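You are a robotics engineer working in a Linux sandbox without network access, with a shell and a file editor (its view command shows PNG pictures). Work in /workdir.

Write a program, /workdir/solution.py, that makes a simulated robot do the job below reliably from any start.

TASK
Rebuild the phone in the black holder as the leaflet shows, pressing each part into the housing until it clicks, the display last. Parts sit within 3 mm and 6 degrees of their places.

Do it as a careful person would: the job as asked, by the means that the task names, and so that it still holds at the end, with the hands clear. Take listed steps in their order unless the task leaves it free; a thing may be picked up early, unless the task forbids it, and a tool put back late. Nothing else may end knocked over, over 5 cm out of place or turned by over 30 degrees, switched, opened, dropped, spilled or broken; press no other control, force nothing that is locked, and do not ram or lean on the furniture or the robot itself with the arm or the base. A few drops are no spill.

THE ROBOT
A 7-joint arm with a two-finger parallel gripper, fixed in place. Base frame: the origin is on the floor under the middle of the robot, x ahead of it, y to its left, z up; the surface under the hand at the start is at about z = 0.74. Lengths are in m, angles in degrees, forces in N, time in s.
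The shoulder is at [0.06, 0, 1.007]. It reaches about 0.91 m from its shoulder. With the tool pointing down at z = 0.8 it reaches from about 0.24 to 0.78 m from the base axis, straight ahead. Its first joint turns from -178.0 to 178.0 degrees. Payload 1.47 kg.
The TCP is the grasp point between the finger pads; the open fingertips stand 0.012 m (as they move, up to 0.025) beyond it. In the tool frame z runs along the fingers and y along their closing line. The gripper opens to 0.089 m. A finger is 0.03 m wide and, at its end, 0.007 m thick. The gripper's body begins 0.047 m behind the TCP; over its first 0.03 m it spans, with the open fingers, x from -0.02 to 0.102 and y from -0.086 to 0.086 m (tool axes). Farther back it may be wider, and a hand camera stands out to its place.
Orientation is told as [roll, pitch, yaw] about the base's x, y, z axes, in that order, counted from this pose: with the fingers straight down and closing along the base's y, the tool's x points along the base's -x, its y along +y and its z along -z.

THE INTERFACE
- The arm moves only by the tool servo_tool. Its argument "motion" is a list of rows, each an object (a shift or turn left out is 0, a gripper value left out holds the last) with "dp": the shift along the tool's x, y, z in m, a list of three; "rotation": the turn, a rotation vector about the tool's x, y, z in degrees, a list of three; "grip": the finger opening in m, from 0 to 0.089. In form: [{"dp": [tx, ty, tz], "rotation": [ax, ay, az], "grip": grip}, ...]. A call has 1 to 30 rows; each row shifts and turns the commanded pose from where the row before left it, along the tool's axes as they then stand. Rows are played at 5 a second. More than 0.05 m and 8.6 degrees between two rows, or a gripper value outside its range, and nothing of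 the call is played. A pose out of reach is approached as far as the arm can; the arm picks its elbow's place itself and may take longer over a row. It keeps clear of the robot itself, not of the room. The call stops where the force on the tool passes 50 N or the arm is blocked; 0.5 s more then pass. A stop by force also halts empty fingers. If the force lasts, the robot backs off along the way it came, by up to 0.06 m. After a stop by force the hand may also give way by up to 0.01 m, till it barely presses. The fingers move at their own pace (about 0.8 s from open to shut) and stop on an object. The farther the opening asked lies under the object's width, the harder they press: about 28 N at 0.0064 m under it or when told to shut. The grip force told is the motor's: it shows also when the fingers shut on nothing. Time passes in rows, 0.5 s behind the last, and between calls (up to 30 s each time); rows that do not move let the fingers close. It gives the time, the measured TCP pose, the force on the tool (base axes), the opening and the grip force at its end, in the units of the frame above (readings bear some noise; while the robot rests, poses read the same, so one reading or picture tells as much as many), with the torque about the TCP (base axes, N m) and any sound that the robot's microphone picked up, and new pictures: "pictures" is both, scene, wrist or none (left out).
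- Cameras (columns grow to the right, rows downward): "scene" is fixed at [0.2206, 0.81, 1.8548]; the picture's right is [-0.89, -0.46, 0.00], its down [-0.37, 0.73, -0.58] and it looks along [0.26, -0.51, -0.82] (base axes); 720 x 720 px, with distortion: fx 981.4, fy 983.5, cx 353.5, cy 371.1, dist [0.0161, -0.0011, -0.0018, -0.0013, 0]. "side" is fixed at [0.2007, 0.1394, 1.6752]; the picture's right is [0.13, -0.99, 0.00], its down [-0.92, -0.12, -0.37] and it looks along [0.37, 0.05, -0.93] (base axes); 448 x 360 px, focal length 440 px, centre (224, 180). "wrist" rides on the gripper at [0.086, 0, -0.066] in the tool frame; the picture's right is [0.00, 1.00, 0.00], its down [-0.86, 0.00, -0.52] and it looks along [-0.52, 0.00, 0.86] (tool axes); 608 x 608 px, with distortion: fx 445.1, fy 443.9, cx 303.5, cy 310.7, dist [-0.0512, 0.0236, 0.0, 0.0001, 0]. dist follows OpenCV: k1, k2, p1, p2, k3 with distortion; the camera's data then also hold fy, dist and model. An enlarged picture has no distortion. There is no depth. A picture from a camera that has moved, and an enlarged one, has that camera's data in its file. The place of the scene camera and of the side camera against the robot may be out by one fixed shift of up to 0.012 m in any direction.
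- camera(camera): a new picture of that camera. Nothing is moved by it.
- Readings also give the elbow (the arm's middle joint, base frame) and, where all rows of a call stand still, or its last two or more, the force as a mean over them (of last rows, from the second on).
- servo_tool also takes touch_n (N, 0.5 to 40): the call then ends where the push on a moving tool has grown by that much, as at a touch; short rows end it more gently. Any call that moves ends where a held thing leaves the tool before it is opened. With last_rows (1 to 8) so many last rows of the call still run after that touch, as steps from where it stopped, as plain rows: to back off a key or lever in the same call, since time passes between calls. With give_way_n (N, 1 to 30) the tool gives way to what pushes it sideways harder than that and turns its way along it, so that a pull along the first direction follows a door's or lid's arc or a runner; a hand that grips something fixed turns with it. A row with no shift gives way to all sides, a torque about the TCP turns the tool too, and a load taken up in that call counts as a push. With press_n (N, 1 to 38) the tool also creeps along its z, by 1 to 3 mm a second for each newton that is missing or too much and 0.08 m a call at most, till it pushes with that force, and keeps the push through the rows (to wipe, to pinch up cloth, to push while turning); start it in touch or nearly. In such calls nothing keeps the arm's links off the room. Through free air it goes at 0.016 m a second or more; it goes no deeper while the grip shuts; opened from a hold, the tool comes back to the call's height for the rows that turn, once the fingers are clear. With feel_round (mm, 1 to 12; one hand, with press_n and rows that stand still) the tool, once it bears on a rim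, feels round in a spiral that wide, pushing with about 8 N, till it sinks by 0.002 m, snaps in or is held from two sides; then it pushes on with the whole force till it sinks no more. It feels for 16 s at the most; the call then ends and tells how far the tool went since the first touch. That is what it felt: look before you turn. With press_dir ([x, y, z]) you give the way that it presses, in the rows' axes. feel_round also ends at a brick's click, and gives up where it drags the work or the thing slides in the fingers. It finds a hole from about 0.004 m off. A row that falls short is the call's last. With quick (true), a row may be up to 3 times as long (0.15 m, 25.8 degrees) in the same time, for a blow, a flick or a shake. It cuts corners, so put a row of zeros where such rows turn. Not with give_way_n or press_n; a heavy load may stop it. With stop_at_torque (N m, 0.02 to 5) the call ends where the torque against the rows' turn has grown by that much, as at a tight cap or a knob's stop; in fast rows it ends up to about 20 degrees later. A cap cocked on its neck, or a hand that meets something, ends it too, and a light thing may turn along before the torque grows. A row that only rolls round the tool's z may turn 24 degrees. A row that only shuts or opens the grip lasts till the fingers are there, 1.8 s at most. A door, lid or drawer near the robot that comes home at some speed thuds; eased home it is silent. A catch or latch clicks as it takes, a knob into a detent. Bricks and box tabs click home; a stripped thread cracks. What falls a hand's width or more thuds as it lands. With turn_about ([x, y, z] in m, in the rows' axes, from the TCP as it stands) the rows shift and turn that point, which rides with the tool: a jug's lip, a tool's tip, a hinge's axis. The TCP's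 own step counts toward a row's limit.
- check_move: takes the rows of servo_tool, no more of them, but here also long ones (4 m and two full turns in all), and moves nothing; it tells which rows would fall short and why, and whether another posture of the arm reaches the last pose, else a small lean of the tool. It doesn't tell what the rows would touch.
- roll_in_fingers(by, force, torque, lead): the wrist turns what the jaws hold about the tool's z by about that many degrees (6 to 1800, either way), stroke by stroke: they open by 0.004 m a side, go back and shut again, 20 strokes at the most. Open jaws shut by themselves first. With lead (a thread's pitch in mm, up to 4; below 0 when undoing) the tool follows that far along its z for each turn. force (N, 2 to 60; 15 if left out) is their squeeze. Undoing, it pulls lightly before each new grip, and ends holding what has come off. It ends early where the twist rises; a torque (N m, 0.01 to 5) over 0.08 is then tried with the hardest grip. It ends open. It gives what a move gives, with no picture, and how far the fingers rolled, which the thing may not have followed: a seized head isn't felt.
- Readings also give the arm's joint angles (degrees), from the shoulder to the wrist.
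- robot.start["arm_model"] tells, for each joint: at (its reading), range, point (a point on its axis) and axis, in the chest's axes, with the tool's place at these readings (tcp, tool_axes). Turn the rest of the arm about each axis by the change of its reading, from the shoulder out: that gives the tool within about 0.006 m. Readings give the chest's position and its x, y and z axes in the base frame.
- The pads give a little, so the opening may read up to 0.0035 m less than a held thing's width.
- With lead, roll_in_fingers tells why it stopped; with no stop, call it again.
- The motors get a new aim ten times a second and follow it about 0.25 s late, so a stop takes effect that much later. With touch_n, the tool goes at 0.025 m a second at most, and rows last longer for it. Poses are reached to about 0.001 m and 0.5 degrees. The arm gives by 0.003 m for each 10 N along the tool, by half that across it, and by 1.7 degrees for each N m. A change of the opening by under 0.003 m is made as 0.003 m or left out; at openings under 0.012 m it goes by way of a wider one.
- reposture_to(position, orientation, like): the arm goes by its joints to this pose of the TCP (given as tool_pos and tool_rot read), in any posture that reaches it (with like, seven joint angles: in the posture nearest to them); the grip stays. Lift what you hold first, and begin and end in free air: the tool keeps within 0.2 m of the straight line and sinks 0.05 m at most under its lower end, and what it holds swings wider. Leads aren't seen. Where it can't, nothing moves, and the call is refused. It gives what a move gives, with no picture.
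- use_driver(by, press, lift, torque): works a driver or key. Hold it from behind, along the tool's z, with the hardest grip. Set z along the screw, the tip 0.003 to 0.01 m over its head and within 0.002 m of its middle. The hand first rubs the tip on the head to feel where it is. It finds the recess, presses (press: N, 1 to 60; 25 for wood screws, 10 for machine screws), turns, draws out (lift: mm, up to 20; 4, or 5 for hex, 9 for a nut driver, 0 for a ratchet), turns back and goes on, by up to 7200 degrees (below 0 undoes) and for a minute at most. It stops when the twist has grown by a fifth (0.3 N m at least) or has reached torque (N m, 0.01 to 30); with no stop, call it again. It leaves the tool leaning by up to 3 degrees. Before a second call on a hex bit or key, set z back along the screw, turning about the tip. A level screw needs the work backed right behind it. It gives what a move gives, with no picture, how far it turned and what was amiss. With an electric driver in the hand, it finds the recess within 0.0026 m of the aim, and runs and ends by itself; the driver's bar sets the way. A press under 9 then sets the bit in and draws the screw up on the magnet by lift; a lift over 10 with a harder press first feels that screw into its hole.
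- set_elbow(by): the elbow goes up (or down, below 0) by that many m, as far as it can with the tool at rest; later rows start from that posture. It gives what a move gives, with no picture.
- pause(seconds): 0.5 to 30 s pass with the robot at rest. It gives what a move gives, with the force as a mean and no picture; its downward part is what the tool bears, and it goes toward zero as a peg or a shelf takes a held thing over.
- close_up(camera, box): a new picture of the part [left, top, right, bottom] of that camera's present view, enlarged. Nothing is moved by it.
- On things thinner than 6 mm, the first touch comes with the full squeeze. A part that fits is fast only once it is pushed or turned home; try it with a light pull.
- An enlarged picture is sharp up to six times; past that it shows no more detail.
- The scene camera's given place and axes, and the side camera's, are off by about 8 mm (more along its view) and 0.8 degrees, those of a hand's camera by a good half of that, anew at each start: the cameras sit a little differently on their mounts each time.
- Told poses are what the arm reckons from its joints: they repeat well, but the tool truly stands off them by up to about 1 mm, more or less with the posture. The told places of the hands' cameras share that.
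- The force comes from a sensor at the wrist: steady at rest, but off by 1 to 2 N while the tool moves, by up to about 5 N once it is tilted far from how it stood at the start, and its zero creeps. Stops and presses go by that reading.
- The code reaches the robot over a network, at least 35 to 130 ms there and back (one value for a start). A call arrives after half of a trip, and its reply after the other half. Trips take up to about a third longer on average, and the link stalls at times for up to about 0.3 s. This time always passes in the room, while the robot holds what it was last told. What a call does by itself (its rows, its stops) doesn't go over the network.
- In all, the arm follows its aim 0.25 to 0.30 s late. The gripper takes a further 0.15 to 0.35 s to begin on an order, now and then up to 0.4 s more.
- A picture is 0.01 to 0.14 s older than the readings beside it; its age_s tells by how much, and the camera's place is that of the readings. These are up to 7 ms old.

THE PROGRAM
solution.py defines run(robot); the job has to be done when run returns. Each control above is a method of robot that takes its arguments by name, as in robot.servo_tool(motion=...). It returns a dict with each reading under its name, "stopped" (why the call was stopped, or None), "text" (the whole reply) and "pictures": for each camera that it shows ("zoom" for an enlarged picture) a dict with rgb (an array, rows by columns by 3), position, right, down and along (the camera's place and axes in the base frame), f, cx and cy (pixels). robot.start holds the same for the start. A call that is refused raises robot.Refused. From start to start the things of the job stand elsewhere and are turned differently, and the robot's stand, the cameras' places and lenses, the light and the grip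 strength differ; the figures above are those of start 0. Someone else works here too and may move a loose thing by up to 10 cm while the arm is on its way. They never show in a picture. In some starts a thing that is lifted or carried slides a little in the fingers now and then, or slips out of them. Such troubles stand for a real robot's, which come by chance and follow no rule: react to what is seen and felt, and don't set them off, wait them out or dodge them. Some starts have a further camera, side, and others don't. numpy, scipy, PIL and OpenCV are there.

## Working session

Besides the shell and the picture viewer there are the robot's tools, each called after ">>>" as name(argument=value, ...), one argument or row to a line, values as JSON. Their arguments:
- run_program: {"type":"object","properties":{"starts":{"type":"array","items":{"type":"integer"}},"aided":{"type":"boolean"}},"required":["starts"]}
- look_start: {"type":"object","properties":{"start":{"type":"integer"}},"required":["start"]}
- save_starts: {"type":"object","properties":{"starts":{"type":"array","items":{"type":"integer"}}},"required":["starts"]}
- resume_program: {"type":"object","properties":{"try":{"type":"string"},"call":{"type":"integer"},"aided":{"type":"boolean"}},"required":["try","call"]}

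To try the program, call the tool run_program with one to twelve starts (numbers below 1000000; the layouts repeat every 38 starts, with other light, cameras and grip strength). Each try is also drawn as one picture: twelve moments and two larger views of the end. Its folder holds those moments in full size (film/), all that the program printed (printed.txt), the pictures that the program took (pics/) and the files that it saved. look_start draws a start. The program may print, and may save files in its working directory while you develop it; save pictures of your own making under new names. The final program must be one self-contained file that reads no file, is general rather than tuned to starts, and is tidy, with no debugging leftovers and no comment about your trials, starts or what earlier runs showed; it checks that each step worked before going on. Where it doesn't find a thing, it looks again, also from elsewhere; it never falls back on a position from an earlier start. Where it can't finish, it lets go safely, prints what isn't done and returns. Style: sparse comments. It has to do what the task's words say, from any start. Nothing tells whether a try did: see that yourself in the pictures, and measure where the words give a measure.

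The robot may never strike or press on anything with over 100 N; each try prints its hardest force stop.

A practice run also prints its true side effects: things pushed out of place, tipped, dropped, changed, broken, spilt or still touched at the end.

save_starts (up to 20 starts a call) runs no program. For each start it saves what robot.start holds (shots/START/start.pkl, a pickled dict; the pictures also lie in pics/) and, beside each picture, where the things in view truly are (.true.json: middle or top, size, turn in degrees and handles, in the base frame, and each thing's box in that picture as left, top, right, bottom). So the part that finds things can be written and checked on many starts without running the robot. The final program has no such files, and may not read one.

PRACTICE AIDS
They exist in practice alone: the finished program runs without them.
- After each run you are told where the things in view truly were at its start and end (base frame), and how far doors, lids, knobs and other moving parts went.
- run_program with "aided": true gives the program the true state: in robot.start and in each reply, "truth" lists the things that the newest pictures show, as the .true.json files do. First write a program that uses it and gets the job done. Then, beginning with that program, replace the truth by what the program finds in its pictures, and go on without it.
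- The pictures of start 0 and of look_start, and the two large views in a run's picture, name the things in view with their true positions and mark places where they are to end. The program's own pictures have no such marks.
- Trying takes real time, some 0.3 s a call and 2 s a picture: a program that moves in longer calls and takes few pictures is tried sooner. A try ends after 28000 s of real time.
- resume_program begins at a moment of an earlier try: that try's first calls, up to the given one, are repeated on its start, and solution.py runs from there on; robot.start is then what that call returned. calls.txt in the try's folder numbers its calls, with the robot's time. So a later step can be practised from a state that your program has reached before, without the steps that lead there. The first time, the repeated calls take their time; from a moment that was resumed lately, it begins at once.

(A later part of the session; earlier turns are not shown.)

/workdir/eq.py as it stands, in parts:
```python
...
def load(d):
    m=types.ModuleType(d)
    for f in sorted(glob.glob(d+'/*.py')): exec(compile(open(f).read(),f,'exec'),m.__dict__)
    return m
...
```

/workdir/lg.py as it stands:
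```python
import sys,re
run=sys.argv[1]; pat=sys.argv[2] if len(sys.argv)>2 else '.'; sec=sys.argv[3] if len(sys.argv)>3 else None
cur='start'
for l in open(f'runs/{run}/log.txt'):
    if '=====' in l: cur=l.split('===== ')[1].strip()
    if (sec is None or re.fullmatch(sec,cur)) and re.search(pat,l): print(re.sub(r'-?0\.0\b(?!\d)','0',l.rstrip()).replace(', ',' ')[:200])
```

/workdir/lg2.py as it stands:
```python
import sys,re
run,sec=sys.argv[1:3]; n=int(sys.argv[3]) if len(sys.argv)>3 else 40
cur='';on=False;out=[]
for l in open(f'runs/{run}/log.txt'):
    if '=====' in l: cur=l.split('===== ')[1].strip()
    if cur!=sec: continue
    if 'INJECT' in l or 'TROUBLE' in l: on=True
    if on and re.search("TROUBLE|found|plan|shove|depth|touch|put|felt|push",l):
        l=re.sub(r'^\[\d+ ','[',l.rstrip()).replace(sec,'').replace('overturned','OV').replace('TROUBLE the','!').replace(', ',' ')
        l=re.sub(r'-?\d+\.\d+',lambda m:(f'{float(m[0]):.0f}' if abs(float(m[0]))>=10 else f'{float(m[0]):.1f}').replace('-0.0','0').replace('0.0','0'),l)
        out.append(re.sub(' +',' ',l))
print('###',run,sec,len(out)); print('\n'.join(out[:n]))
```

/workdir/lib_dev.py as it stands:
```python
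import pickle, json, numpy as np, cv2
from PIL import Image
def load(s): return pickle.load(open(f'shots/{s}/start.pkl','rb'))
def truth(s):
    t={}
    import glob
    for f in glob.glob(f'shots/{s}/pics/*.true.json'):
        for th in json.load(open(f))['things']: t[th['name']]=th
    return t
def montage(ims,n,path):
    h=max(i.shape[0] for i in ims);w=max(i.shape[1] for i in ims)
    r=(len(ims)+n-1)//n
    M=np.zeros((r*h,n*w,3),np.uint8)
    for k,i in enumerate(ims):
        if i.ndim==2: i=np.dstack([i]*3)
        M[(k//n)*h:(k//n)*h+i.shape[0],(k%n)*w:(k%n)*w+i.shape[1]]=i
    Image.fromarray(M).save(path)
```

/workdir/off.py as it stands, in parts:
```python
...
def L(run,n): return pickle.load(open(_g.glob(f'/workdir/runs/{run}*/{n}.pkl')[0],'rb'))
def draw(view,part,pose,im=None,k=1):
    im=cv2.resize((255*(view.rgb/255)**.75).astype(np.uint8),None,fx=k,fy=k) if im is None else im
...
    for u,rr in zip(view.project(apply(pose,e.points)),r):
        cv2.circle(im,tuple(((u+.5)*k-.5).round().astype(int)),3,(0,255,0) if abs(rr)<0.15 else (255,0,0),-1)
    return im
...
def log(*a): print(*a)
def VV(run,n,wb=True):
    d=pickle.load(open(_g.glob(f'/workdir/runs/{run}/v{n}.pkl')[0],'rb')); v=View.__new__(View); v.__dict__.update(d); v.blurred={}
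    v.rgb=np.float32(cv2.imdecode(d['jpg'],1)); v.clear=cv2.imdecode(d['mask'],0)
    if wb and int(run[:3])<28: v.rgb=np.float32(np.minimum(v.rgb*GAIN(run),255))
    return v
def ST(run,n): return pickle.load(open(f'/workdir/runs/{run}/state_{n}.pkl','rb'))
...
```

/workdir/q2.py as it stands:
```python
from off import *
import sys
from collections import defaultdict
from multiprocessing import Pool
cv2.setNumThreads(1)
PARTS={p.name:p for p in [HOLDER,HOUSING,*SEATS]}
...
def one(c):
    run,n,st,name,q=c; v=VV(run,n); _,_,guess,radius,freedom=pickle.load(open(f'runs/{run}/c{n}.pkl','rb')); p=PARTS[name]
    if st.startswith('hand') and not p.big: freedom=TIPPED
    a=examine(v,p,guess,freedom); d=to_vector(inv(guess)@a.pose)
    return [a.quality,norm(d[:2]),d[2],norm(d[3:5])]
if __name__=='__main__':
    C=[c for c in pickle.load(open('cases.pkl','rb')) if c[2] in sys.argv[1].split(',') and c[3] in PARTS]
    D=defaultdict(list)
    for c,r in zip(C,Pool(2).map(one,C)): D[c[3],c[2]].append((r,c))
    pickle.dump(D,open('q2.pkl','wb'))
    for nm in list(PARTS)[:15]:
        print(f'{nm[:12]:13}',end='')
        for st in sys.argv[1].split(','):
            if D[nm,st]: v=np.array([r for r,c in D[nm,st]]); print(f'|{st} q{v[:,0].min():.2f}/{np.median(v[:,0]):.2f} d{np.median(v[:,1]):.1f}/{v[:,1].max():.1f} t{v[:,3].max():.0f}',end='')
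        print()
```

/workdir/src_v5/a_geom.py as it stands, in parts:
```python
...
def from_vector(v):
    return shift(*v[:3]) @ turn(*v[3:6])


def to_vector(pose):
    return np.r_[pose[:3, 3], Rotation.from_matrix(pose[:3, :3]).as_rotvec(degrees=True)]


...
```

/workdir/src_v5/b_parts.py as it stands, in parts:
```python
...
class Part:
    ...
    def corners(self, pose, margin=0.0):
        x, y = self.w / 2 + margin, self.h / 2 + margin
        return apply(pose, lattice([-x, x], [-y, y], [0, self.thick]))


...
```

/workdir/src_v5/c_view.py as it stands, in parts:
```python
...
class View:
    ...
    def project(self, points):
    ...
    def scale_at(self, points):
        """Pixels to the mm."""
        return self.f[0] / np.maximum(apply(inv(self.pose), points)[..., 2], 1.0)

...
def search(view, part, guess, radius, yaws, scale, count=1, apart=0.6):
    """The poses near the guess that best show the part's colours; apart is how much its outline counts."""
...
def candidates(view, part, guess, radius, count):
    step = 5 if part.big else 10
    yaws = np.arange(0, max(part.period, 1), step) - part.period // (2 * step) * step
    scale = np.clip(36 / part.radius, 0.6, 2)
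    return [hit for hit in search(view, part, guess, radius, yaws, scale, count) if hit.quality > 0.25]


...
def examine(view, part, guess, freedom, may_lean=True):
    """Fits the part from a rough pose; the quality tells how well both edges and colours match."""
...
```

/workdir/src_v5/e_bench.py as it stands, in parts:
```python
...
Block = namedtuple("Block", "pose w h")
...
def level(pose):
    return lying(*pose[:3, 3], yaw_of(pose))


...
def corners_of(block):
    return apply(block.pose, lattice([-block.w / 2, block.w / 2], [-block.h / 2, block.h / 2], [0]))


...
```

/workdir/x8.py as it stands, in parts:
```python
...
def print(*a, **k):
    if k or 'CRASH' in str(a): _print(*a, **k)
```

```bash
cd /workdir && python lg2.py 050_start55 "display link" 36; python lg2.py 050_start55 "link cover" 30; python lg2.py 050_start60 "vibration motor" 36; python lg2.py 050_start60 "loudspeaker" 20; cat q5.py
```

```text
### 050_start55 display link 28
[c1038 p255] ! slipped out
[c1065 p271] found OV 2 [635 213 756 -35 13 -99]
[c1065 p271] plan OV [71 [180 -3.5 60 0 10]] [635 213 756 -35 13 -99]
[c1068 p272] plan OV [29 [180 -3.5 60 0 10]] [633 209 756 -20 36 -92]
[c1076 p273] depth 3.2 2.3 [1.4 1.5 -1.5]
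[c1079 p273] ! OV slipped out
[c1101 p286] found OV 2 [635 212 754 -34 13 -99]
[c1101 p286] plan OV [118 [180 -3.5 60 0 10]] [635 212 754 -34 13 -99]
[c1105 p287] plan OV [61 [180 3.5 60 0 10]] [634 210 755 -17 32 -93]
[c1114 p288] depth 3.1 2.4 [1.3 1.7 -1.4]
[c1117 p288] ! OV slipped out
[c1151 p307] found 2 [714 118 762 0 0 -0.5]
[c1151 p307] plan [53 [90 -2.0 24 1 10]] [714 118 762 0 0 -0.5]
[c1156 p308] ! is not where it was seen
[c1259 p374] ! is nowhere to be seen
[c1270 p378] found OV 2 [638 204 765 -1.6 3.3 -98]
[c1270 p378] plan OV [92 [180 0 60 1 10]] [638 204 765 -1.6 3.3 -98]
[c1276 p379] touch -8.7 -7.0
[c1277 p379] ! OV is not where it was seen
[c1296 p389] found OV 2 [636 212 753 13 -34 -92]
[c1296 p389] plan OV [139 [180 -3.5 60 0 10]] [636 212 753 13 -34 -92]
[c1303 p390] touch 2.8 -8.2
[c1304 p390] ! OV is not where it was seen
[c1322 p398] found OV 2 [636 211 750 16 -31 -93]
[c1322 p398] plan OV [395 [180 -3.5 60 0 10]] [636 211 750 16 -31 -93]
[c1329 p399] touch 2.3 -8.9
[c1330 p399] ! OV is not where it was seen
[c1439 p470] ! is nowhere to be seen
### 050_start55 link cover 54
[c1777 p537] ! slipped out
[c1799 p552] found 0.8 [645 235 748 0 0 -101]
[c1799 p552] plan [355 [180 0 36 1 10]] [645 235 748 0 0 -101]
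[c1802 p553] plan [74 [0 -4.5 0 1 10]] [645 238 751 32 26 -97]
[c1820 p554] depth 2.1 0.9 [0.5 3.2 6.7]
[c1824 p554] ! slipped out
[c1855 p577] found 0.8 [645 227 759 -10 -8.4 -103]
[c1855 p577] plan [6.1 [180 0 0 1 10]] [645 227 759 -10 -8.4 -103]
[c1858 p578] ! is not where it was seen
[c2068 p752] ! is nowhere to be seen
[c2085 p762] found 0.8 [647 230 746 -12 -5.5 -103]
[c2085 p762] plan [447 [0 4.5 0 1 5]] [647 230 746 -12 -5.5 -103]
[c2091 p763] touch 7.3 -2.2
[c2092 p763] ! is not where it was seen
[c2129 p791] found 0.8 [647 230 746 0 0 -103]
[c2129 p791] plan [435 [90 0 18 1 10]] [647 230 746 0 0 -103]
[c2135 p792] touch 3.6 -8.6
[c2136 p792] ! is not where it was seen
[c2173 p820] found 0.8 [647 231 747 0 0 -103]
[c2173 p820] plan [418 [270 0 18 1 10]] [647 231 747 0 0 -103]
[c2179 p821] touch 1.0 -7.8
[c2180 p821] ! is not where it was seen
[c2217 p849] found 0.8 [647 230 746 0 0 -104]
[c2217 p849] plan [444 [180 0 36 1 10]] [647 230 746 0 0 -104]
[c2223 p850] touch -0.3 -9.2
[c2224 p850] ! is not where it was seen
[c2261 p878] found 0.8 [648 230 746 0 0 -103]
[c2261 p878] plan [463 [90 7.5 24 1 10]] [648 230 746 0 0 -103]
[c2267 p879] touch 3.7 -8.9
[c2268 p879] ! is not where it was seen
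### 050_start60 vibration motor 106
[c643 p141] ! slipped out
[c649 p142] felt -0.2
[c655 p142] push [1.0 0.7 1.0 -1.0 0.5 -0.1] [-7.5 -1.3 26] False
[c661 p143] ! did not go in
[c663 p143] plan [59 [180 0 60 1 10]] [608 110 758 0 0 -89]
[c667 p144] ! is not where it was seen
[c677 p146] found 4.2 [610 70 757 0 0 -90]
[c677 p146] plan [91 [0 0 60 1 10]] [610 70 757 0 0 -90]
[c683 p147] touch 0.7 -2.2
[c684 p147] plan [197 [0 0 60 1 10]] [610 70 756 0 0 -90]
[c684 p147] shove [610 70 756 0 0 -90] [[51 [-24 0 27] [60 0 0]]]
[c690 p147] shoved [0.6 -6.0 0.7] [0.2 -60 0] stopped in row 5: the force on the tool changed by as much as was asked; the commanded pose now lies on the row's line as far along as the tool got
[c691 p147] ! had to be pushed into the open
[c693 p147] plan [56 [90 0 -18 1 10]] [610 64 756 0 0 -90]
[c700 p148] touch 0.3 -2.4
[c701 p148] plan [202 [180 0 60 1 10]] [611 68 756 0 0 -90]
[c701 p148] shove [611 68 756 0 0 -90] [[56 [-24 0 27] [30 0 0]]]
[c707 p148] shoved [-0.3 -17 0.9] [0.1 -30 0] stopped in row 7: the force on the tool changed by as much as was asked; the commanded pose now lies on the row's line as far along as the tool got
[c708 p148] ! had to be pushed into the open
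[c710 p148] plan [34 [180 0 54 1 10]] [610 51 756 0 0 -90]
[c718 p149] touch 0.6 -2.3
[c719 p149] plan [201 [180 0 60 1 10]] [609 69 756 0 0 -90]
[c719 p149] shove [609 69 756 0 0 -90] [[57 [-24 0 27] [60 0 0]]]
[c724 p149] shoved [0.5 -4.8 0.8] [0.2 -60 0] stopped in row 5: the force on the tool changed by as much as was asked; the commanded pose now lies on the row's line as far along as the tool got
[c725 p149] ! had to be pushed into the open
[c728 p149] plan [60 [90 0 -18 1 10]] [610 64 756 0 0 -90]
[c735 p150] touch 0.3 -2.1
[c736 p150] plan [196 [180 0 60 1 10]] [610 68 756 0 0 -90]
[c736 p150] shove [610 68 756 0 0 -90] [[50 [-24 0 27] [30 0 0]]]
[c741 p150] shoved [0.7 -3.5 0.4] [0.1 -30 0] stopped in row 4: the force on the tool changed by as much as was asked; the commanded pose now lies on the row's line as far along as the tool got
[c742 p150] ! had to be pushed into the open
[c744 p150] plan [55 [90 0 -18 1 10]] [610 64 756 0 0 -90]
[c751 p151] touch 0.4 -2.1
[c752 p151] plan [195 [180 0 60 1 10]] [610 68 756 0 0 -90]
[c752 p151] shove [610 68 756 0 0 -90] [[49 [-24 0 27] [30 0 0]]]
[c757 p151] shoved [-0.1 -4.0 0.5] [0.1 -30 0] stopped in row 4: the force on the tool changed by as much as was asked; the commanded pose now lies on the row's line as far along as the tool got
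### 050_start60 loudspeaker 110
[c1145 p233] ! slipped out
[c1152 p235] found 4.6 [593 27 743 0 0 -93]
[c1152 p235] plan [11 [180 0 -12 1 10]] [593 27 743 0 0 -93]
[c1155 p236] plan [11 [0 0 12 1 10]] [593 27 742 7.4 7.8 -93]
[c1164 p237] depth 3.8 2.0 [-0.1 -1.0 -0.5]
[c1174 p238] plan [9.5 [180 0 6 1 10]] [460 110 741 0 0 -75]
[c1181 p239] touch -1.0 0.2
[c1182 p239] plan [9.5 [180 0 6 1 10]] [460 110 741 0 0 -75]
[c1188 p240] depth 4.1 2.2 [-0.1 -0.5 -0.4]
[c1200 p244] put [0.1 0 3.8 -0.2 0.1 0]
[c1211 p246] ! did not go in
[c1213 p246] plan [26 [180 0 36 1 10]] [608 73 759 0 0 -89]
[c1219 p247] touch 1.9 2.4
[c1220 p247] plan [9.5 [180 0 6 1 10]] [608 74 761 0 0 -88]
[c1229 p248] depth 4.3 2.4 [-0.1 -0.4 -0.4]
[c1242 p252] put [-0.7 0.2 5.0 0.1 0 0.2]
[c1253 p254] ! did not go in
[c1255 p254] plan [20 [180 0 24 1 10]] [608 74 759 0 0 -89]
[c1258 p255] plan [16 [180 -6.0 6 1 10]] [606 72 760 -25 -5.0 -93]
[c1266 p256] depth 3.5 1.8 [-1.0 -0.1 0.2]
# q5.py RUN n ... : redo sight on saved cases and draw
from q2 import *
import off
ims=[]
for a in sys.argv[1:]:
    if '_' in a: run=a; continue
    v=VV(run,a)
    try: c=pickle.load(open(f'runs/{run}/c{a}.pkl','rb'))
    except Exception: c=['none']
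    im=(255*(v.rgb/255)**.75).astype(np.uint8)
    if c[0]=='sight':
        _,nm,guess,radius,freedom=c; p=PARTS.get(nm) or [a for a in (assembly(list(SEATS)[:k]) for k in range(13)) if len(a.marks)==nm[3]][0]; found=[examine(v,p,guess,freedom)]
        if found[0].quality<.7 and radius>4: found+=[examine(v,p,h.pose,freedom) for h in candidates(v,p,level(guess),radius,2)]
        s=max(found,key=lambda f:f.quality); print(run,a,nm,round(s.quality,2),to_vector(inv(guess)@s.pose)); im=draw(v,p,s.pose)
    elif c[0]=='scan':
        for nm in c[1]:
            for h in candidates(v,PARTS[nm],c[2],c[3],4):
                u=tuple(v.project(h.pose[:3,3]).astype(int)); cv2.circle(im,u,16,(255,0,255),1); cv2.putText(im,f'{h.quality:.2f}',(u[0]+16,u[1]),0,.7,(255,0,255),2)
    cv2.putText(im,run[4:]+' '+a,(5,25),0,.9,(255,0,0),2); ims.append(im)
k=500 if len(ims)<=2 else 380 if len(ims)<=8 else 300
montage([cv2.resize(i,(k,k),interpolation=cv2.INTER_AREA) for i in ims],min(len(ims),4 if len(ims)<=8 else 6),'m.png')
```

```bash
cd /workdir && cat > q9.py <<'E'
import sys,pickle,cv2,numpy as np
ims=[]
for a in sys.argv[1:]:
    if '_' in a: run=a; continue
    d=pickle.load(open(f'runs/{run}/v{a}.pkl','rb')); im=cv2.imdecode(d['jpg'],1)[...,::-1]
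    im=cv2.resize((255*(im/255)**.75).astype(np.uint8),(260,260),interpolation=cv2.INTER_AREA)
    cv2.putText(im,run[9:]+' '+a,(4,18),0,.6,(0,0,255),2); ims.append(im)
while len(ims)%6: ims.append(ims[0]*0)
cv2.imwrite('m.png',np.vstack([np.hstack(ims[i:i+6]) for i in range(0,len(ims),6)]))
E
python q9.py 050_start47 113 114 124 125 126 173 050_start50 86 87 98 99 163 164 050_start54 133 134 137 138 139 149 050_start55 271 272 273 552 553 578 050_start66 165 166 167 168 169 170; python lg.py 050_start66 "sight" "display link" | sed -n 14,30p | cut -c1-170
```

```text
[1184 c825 p167] sight overturned display link [[0.75 [-0.28 1.75 0 0 0 3.26]]]
[1196 c834 p168] sight overturned display link [[0.79 [-0.61 -1.47 -0.08 4.31 -2.8 8.8]]]
[1229 c851 p170] sight display link [[0.19 [0.02 -1.74 -0.06 0 0 0.63]]]
[1229 c852 p171] sight display link [[0.37 [0.53 -1.82 -0.05 0 0 0.64]] [0.27 [-1.34 -1.85 -0.07 0 0 0.45]] [0.37 [0.53 -1.82 -0.07 0 0 0.84]]]
[1229 c853 p172] sight display link [[0.15 [-0.68 0.28 -1.06 0 0 4.89]]]
[1229 c854 p173] sight display link [[0.33 [-0.48 -1.54 -0.05 0 0 0.73]] [0.33 [-0.49 -1.54 -0.05 0 0 0.88]]]
[1229 c855 p174] sight display link [[0.13 [-0.48 -0.23 -0.53 0 0 3.06]]]
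[1229 c856 p175] sight overturned display link [[0.7 [-0.36 0.02 2.18 0 0 0.68]] [0.7 [-0.36 0.02 2.18 0 0 0.68]] [0.7 [-0.36 0.02 2.12 0 0 0.7]]]
[1233 c860 p177] sight display link [[0.36 [1.54 -1.79 -0.03 0 0 0.98]] [0 [-0.43 0.13 0 0 0 2.0]] [0.36 [-2.54 -1.88 -0.05 0 0 0.7]]]
[1233 c861 p178] sight display link [[0.18 [-0.03 0.22 -0.03 0 0 1.97]]]
[1233 c862 p179] sight overturned display link [[0.7 [-0.28 0.21 1.81 0 0 0.8]] [0.7 [-0.28 0.22 1.53 0 0 0.77]] [0.7 [-0.28 0.22 1.32 0 0 0.89]]]
[1267 c885 p186] sight display link [[0 [0.23 -0.49 0 0 0 0]] [0 [0.16 -0.45 0 0 0 0]] [0.32 [-4.72 2.37 0.53 0 0 -90.11]]]
[1267 c886 p187] sight display link [[0.41 [0.95 1.69 -0.54 0 0 -0.02]] [0.41 [0.95 1.67 -0.55 0 0 -0.06]] [0.42 [4.01 -1.31 -0.4 0 0 -90.13]]]
[1267 c887 p188] sight display link [[0.32 [-1.77 4.42 0.3 0 0 9.54]] [0.41 [2.2 -1.61 -0.48 0 0 -80.28]] [0.24 [0.15 -4.69 -0.41 0 0 19.72]]]
[1267 c888 p189] sight display link [[0.28 [1.13 -3.47 0.14 0 0 13.76]] [0 [-1.17 0.53 0 0 0 -70]] [0.35 [1.14 -3.52 0.14 0 0 15.02]]]
[1267 c889 p190] sight display link [[0.4 [0.87 -1.11 -0.47 0 0 -0.28]] [0.4 [3.86 1.86 -0.39 0 0 -90.41]] [0.4 [0.9 -1.18 -0.26 0 0 -0.22]]]
[1267 c890 p191] sight display link [[0.14 [1.2 0 -0.38 0 0 -0.14]] [0 [-0.51 -8.09 0 0 0 -6.0]] [0.14 [1.23 1.37 -0.29 0 0 0.36]]]
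```

View /workdir/m.png

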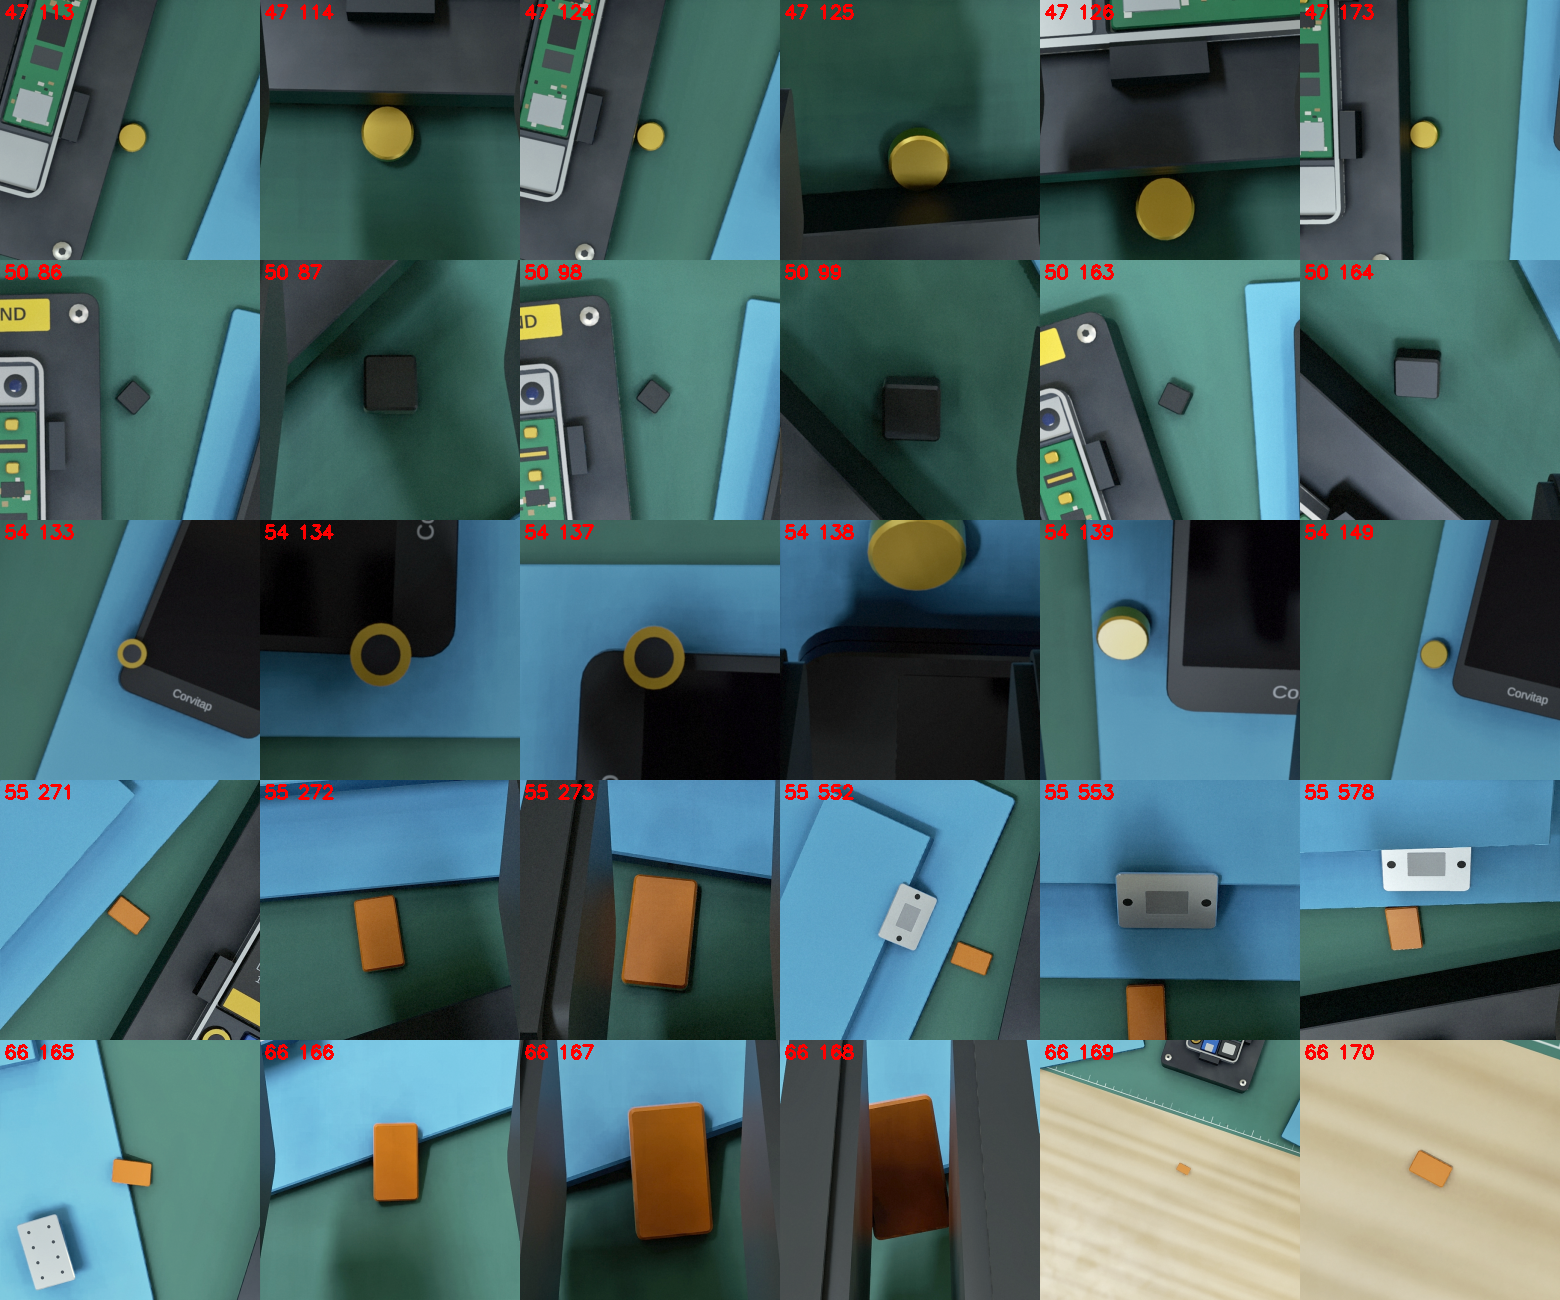

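```bash
cd /workdir && cat q2.py | head -30; cat off.py | head -40; for f in runs/050_*/log.txt; do grep "found overturned" $f | sed 's/.*found overturned //; s/ \[.*//' | sort | uniq -c | tr '\n' ';'; echo $f; done | sed 's/  */ /g'
```

```text
from off import *
import sys
from collections import defaultdict
from multiprocessing import Pool
cv2.setNumThreads(1)
PARTS={p.name:p for p in [HOLDER,HOUSING,*SEATS]}
PARTS.update({(p.name,p.w,p.thick,len(p.marks)):p for p in [*PARTS.values(),SELFIE_IN_LIGHT,*sum(WRONG_FACES.values(),[])]})
def one(c):
    run,n,st,name,q=c; v=VV(run,n); _,_,guess,radius,freedom=pickle.load(open(f'runs/{run}/c{n}.pkl','rb')); p=PARTS[name]
    if st.startswith('hand') and not p.big: freedom=TIPPED
    a=examine(v,p,guess,freedom); d=to_vector(inv(guess)@a.pose)
    return [a.quality,norm(d[:2]),d[2],norm(d[3:5])]
if __name__=='__main__':
    C=[c for c in pickle.load(open('cases.pkl','rb')) if c[2] in sys.argv[1].split(',') and c[3] in PARTS]
    D=defaultdict(list)
    for c,r in zip(C,Pool(2).map(one,C)): D[c[3],c[2]].append((r,c))
    pickle.dump(D,open('q2.pkl','wb'))
    for nm in list(PARTS)[:15]:
        print(f'{nm[:12]:13}',end='')
        for st in sys.argv[1].split(','):
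            if D[nm,st]: v=np.array([r for r,c in D[nm,st]]); print(f'|{st} q{v[:,0].min():.2f}/{np.median(v[:,0]):.2f} d{np.median(v[:,1]):.1f}/{v[:,1].max():.1f} t{v[:,3].max():.0f}',end='')
        print()
import glob as _g
for _f in sorted(_g.glob('/workdir/src/*.py')): exec(compile(open(_f).read(),_f,'exec'))
from lib_dev import *
np.set_printoptions(precision=2,suppress=True,linewidth=200)
def L(run,n): return pickle.load(open(_g.glob(f'/workdir/runs/{run}*/{n}.pkl')[0],'rb'))
def draw(view,part,pose,im=None,k=1):
    im=cv2.resize((255*(view.rgb/255)**.75).astype(np.uint8),None,fx=k,fy=k) if im is None else im
    e=find_edges(view,part,pose,0.35); r=((view.project(apply(pose,e.points))-e.found)*e.across).sum(1)
    for u,rr in zip(view.project(apply(pose,e.points)),r):
        cv2.circle(im,tuple(((u+.5)*k-.5).round().astype(int)),3,(0,255,0) if abs(rr)<0.15 else (255,0,0),-1)
    return im
NAMES={'phone housing':HOUSING,'main board':BOARD,'flat battery':BATTERY,'main camera':CAMERA,'earpiece':EARPIECE,'selfie camera':SELFIE,'loudspeaker':SPEAKER,'charging module':CHARGER,'vibration motor':MOTOR,'shield can':SHIELD,'display link':LINK,'link cover':COVER,'motor bracket':BRACKET,'display panel':DISPLAY}
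def P16(s,n): return pickle.load(open(f'/workdir/runs/016_start{s}/{n}.pkl','rb'))
S16=[2,3,4,7,8,11,14,17,18,20,25,28]
def tposes(s):
    return {NAMES[n]:lying(t['centre'][0]*1000,t['centre'][1]*1000,t['centre'][2]*1000-NAMES[n].thick/2 if t['tilt'] else t['foot_top_z'][0]*1000,t['yaw']) for n,t in truth(s%38).items() if n in NAMES}
def log(*a): print(*a)
def VV(run,n,wb=True):
    d=pickle.load(open(_g.glob(f'/workdir/runs/{run}/v{n}.pkl')[0],'rb')); v=View.__new__(View); v.__dict__.update(d); v.blurred={}
    v.rgb=np.float32(cv2.imdecode(d['jpg'],1)); v.clear=cv2.imdecode(d['mask'],0)
    if wb and int(run[:3])<28: v.rgb=np.float32(np.minimum(v.rgb*GAIN(run),255))
    return v
def ST(run,n): return pickle.load(open(f'/workdir/runs/{run}/state_{n}.pkl','rb'))
import functools,re
@functools.cache
def GAIN(run):
    H=ST(run,'survey')['holder']; cs=[]
    for l in [l for l in open(f'/workdir/runs/{run}/log.txt') if '] shot' in l]:
        rgb,clear,_=from_above(VV(run,re.search(r' p(\d+)',l)[1],False),H@shift(z=14),90,130,0.5); cs.append((np.median(rgb[clear],0)+1)/PLATE_TINT)
    return np.mean(cs)/np.mean(cs,0)
 1 display link 2; 2 earpiece 4.6;runs/050_start42/log.txt
 1 link cover 0.8; 1 vibration motor 11; 2 vibration motor 4.2;runs/050_start47/log.txt
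 1 charging module 4.2;runs/050_start49/log.txt
 2 earpiece 10; 8 earpiece 20; 7 earpiece 4.6; 8 selfie camera 10; 3 selfie camera 4.6; 2 vibration motor 4.2;runs/050_start50/log.txt
 1 selfie camera 4.6; 2 vibration motor 4.2;runs/050_start54/log.txt
 5 display link 2; 2 earpiece 20; 3 earpiece 4.6; 2 motor bracket 0.8;runs/050_start55/log.txt
 4 earpiece 4.6;runs/050_start57/log.txt
 1 main camera 4.8; 1 selfie camera 10; 3 selfie camera 4.6;runs/050_start59/log.txt
 1 charging module 4.2; 2 selfie camera 10; 1 selfie camera 4.6; 2 shield can 2.6;runs/050_start60/log.txt
 1 display link 2;runs/050_start66/log.txt
```

```bash
cd /workdir && cat > q10.py <<'E'
from q2 import *
import glob
ims=[];C=[]
for f in sorted(glob.glob('runs/050_*/log.txt')):
    run=f.split('/')[1]; L=open(f).read().splitlines()
    for i,l in enumerate(L):
        if 'found overturned' in l:
            j=max(k for k in range(i) if 'sight overturned' in L[k]); n=int(re.search(r' p(\d+)',L[j])[1])
            near=[]
            for m in L[i+1:]:
                if 'TROUBLE' in m or 'depth' in m: break
                if 'sight overturned' in m: near.append(int(re.search(r' p(\d+)',m)[1]))
            v=VV(run,n); c=pickle.load(open(f'runs/{run}/c{n}.pkl','rb')); p=PARTS[c[1]]
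            pose=from_vector(np.array(eval(l[l.rindex('['):])))
            im=(255*(v.rgb/255)**.75).astype(np.uint8); u=v.project(pose[:3,3]).astype(int)
            cv2.polylines(im,[v.project(p.corners(pose,1)[[1,3,7,5]]).astype(np.int32)],True,(255,0,255),1)
            im=cv2.getRectSubPix(im,(180,180),(float(u[0]),float(u[1])))
            im=cv2.resize(im,(150,150),interpolation=cv2.INTER_AREA)
            cv2.putText(im,f'{len(C)} {p.name[11:15]} {p.thick}',(2,12),0,.45,(255,255,0),1); ims.append(im); C.append((run,n,near))
pickle.dump(C,open('ov.pkl','wb'))
montage(ims,10,'m.png')
E
python q10.py
```

```text
(no output)
```

View /workdir/m.png

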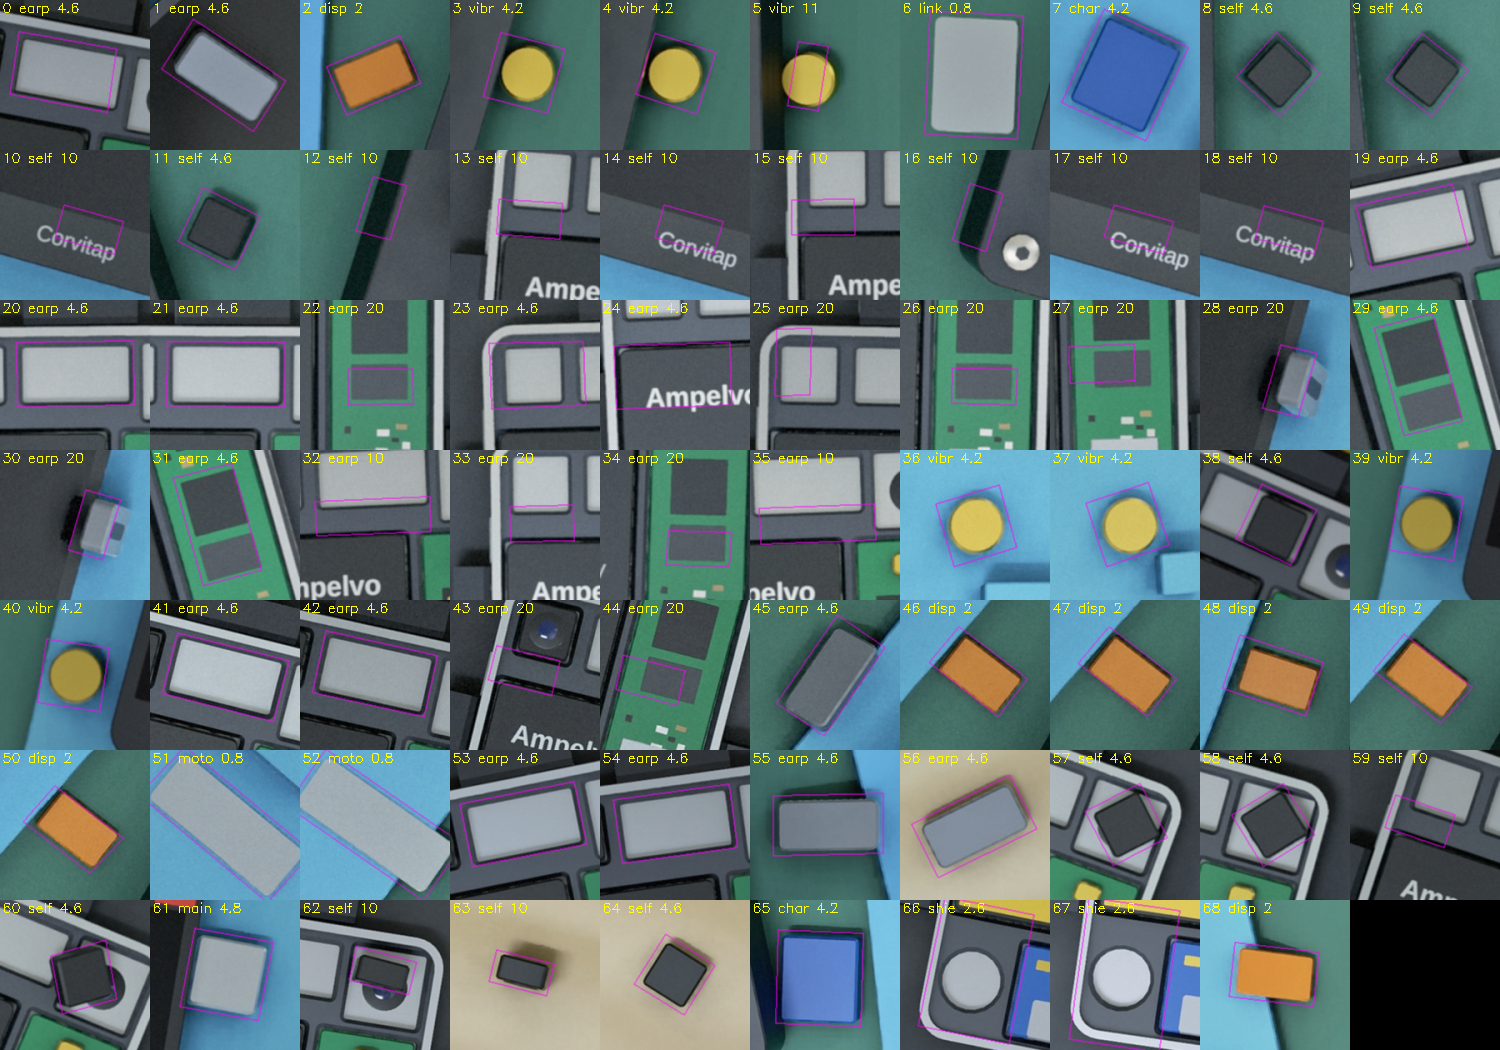

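```bash
cd /workdir && cat > q11.py <<'E'
from q2 import *
ims=[]
for a in sys.argv[1:]:
    if '_' in a: run=a; continue
    v=VV(run,a); _,nm,guess,radius,freedom=pickle.load(open(f'runs/{run}/c{a}.pkl','rb')); p=PARTS[nm]
    found=[examine(v,p,guess,freedom,False)]
    if radius>4: found+=[examine(v,p,h.pose,freedom,False) for h in candidates(v,p,level(guess),radius,2)]
    s=max(found,key=lambda f:f.quality); print(run,a,nm,[round(f.quality,2) for f in found],to_vector(s.pose),guess[2,3].round(1), ST(run,'survey')['table'].round(1))
    im=draw(v,p,s.pose,k=3); u=v.project(s.pose[:3,3]+[0,0,p.thick/2])*3; r=int(v.scale_at(s.pose[:3,3])*3*(p.radius+3)*2)
    im=cv2.resize(cv2.getRectSubPix(im,(r,r),(float(u[0]),float(u[1]))),(360,360),interpolation=cv2.INTER_CUBIC); ims.append(im)
montage(ims,4,'m.png')
E
python q11.py 050_start47 113 114 126 050_start50 86 87 99 050_start55 271 272 273 050_start66 175 050_start54 150 161
```

```text
050_start47 113 ('vibration motor', 11, 4.2, 1) [np.float64(0.24)] [632.89 134.77 748.04  -4.59   6.83  90.96] 748.4 741.1
050_start47 114 ('overturned vibration motor', 11, 4.2, 0) [np.float64(0.57), np.float64(0.43), np.float64(0.41)] [629.9  132.22 743.85  -7.    -4.72 -88.76] 748.4 741.1
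050_start47 126 ('overturned vibration motor', 11, 4.2, 0) [np.float64(0.06), np.float64(0.69), np.float64(0.71)] [630.04 132.54 734.78   0.     0.   -94.3 ] 741.1 741.1
050_start50 86 ('selfie camera', 10, 4.6, 1) [np.float64(0.33)] [757.27 -76.67 735.49  -9.82   9.81  45.24] 736.9 741.2
050_start50 87 ('overturned selfie camera', 10, 4.6, 0) [np.float64(0.97), np.float64(0.97), np.float64(0.37)] [759.79 -74.66 733.84  -0.    -0.   135.9 ] 736.9 741.2
050_start50 99 ('overturned selfie camera', 10, 4.6, 0) [np.float64(0.71), np.float64(0.68), np.float64(0.38)] [ 757.51  -73.27  735.29    5.6     4.52 -133.88] 734.4 741.2
050_start55 271 ('display link', 15, 2, 1) [np.float64(0.23)] [637.04 212.86 755.98  13.16  31.93  75.68] 756.0 741.1
050_start55 272 ('overturned display link', 15, 2, 0) [np.float64(0.71), np.float64(0.95), np.float64(0.79)] [634.32 209.9  743.14   0.    -0.   -98.09] 756.0 741.1
050_start55 273 ('overturned display link', 15, 2, 0) [np.float64(0.89)] [634.05 209.84 753.3  -20.46  41.86 -89.83] 755.9 741.1
050_start66 175 ('overturned display link', 15, 2, 0) [np.float64(0.7), np.float64(0.7), np.float64(0.7)] [468.75 126.55 743.69  -0.    -0.   -98.98] 741.4 741.4
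050_start54 150 ('overturned vibration motor', 11, 4.2, 0) [np.float64(0.52), np.float64(0.61), np.float64(0.61)] [614.77 118.89 740.84   0.    -0.   -89.02] 746.1 740.8
050_start54 161 ('overturned vibration motor', 11, 4.2, 0) [np.float64(0.65), np.float64(0.77), np.float64(0.75)] [615.45 116.99 732.63  -0.     0.   -86.3 ] 737.2 740.8
```

View /workdir/m.png

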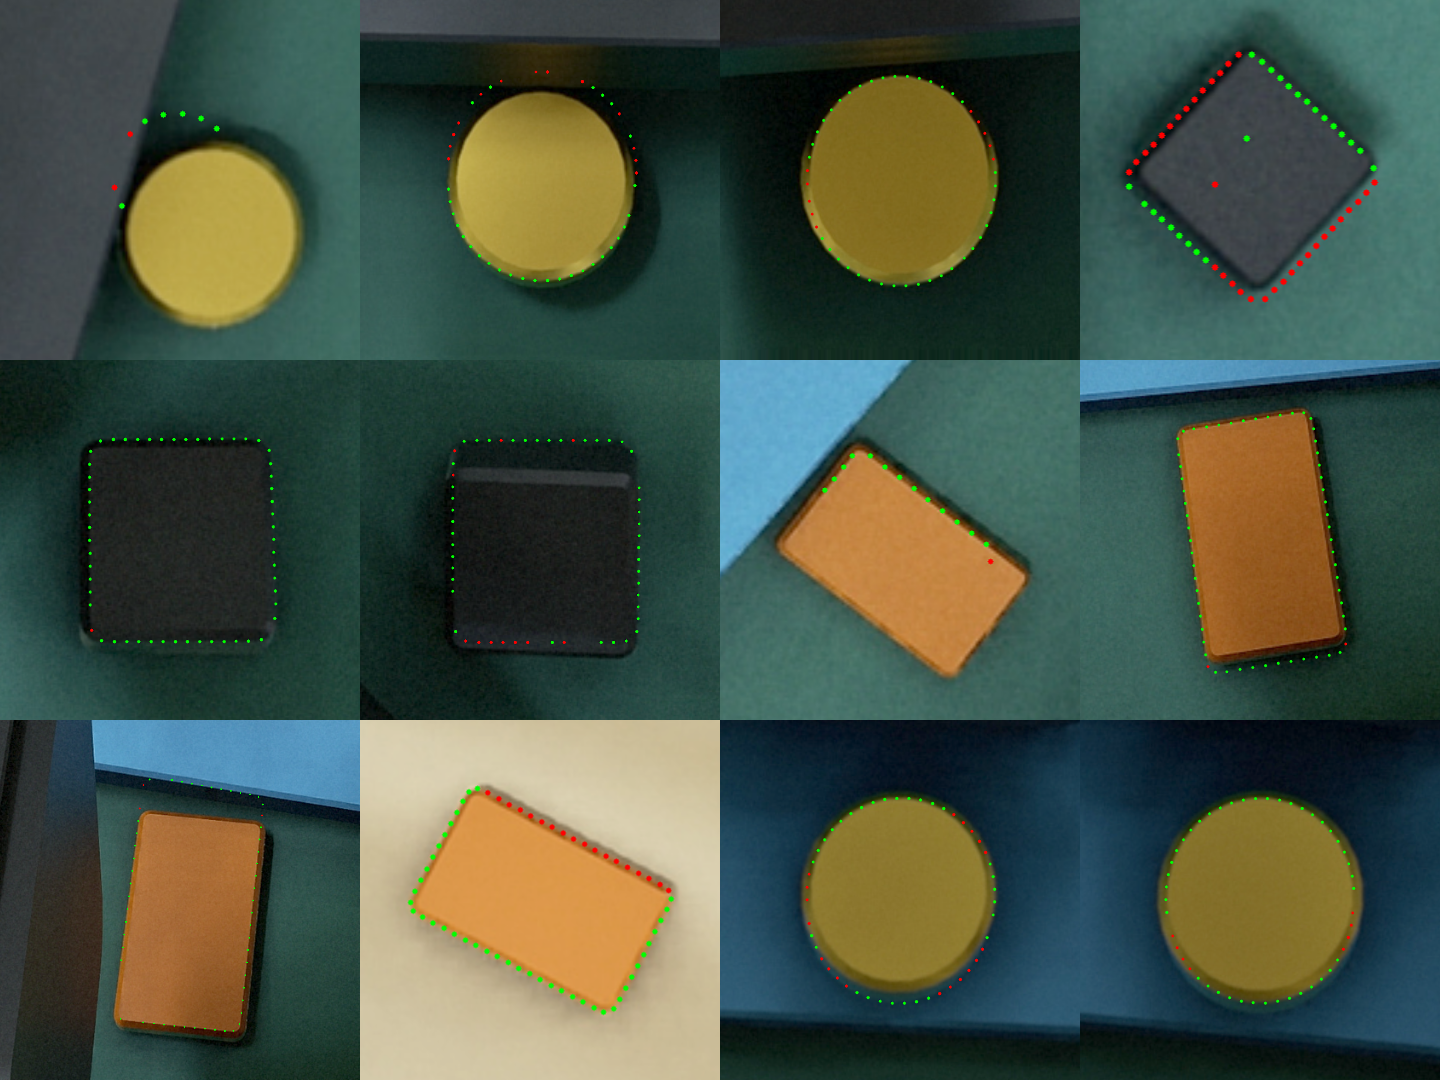

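```bash
cd /workdir && cat > q12.py <<'E'
from q2 import *
ims=[]
for run,st,ns in (('050_start55','link_cover',[538,552]),('050_start55','link_cover',[554]),('050_start50','vibration_motor',[])):
    S=ST(run,st)
    for n in ns:
        v=VV(run,n); im=(255*(v.rgb/255)**1.3).astype(np.uint8)
        for k,c in (('blocks',(255,0,0)),('unnamed',(255,255,0)),('trays',(0,255,0))):
            for b in S[k]: cv2.polylines(im,[v.project(corners_of(Block(*b))[[0,1,3,2]]).astype(np.int32)],True,c,1)
        ims.append(cv2.resize(im,(520,520)))
montage(ims,3,'m.png')
E
python q12.py
```

```text
(no output)
```

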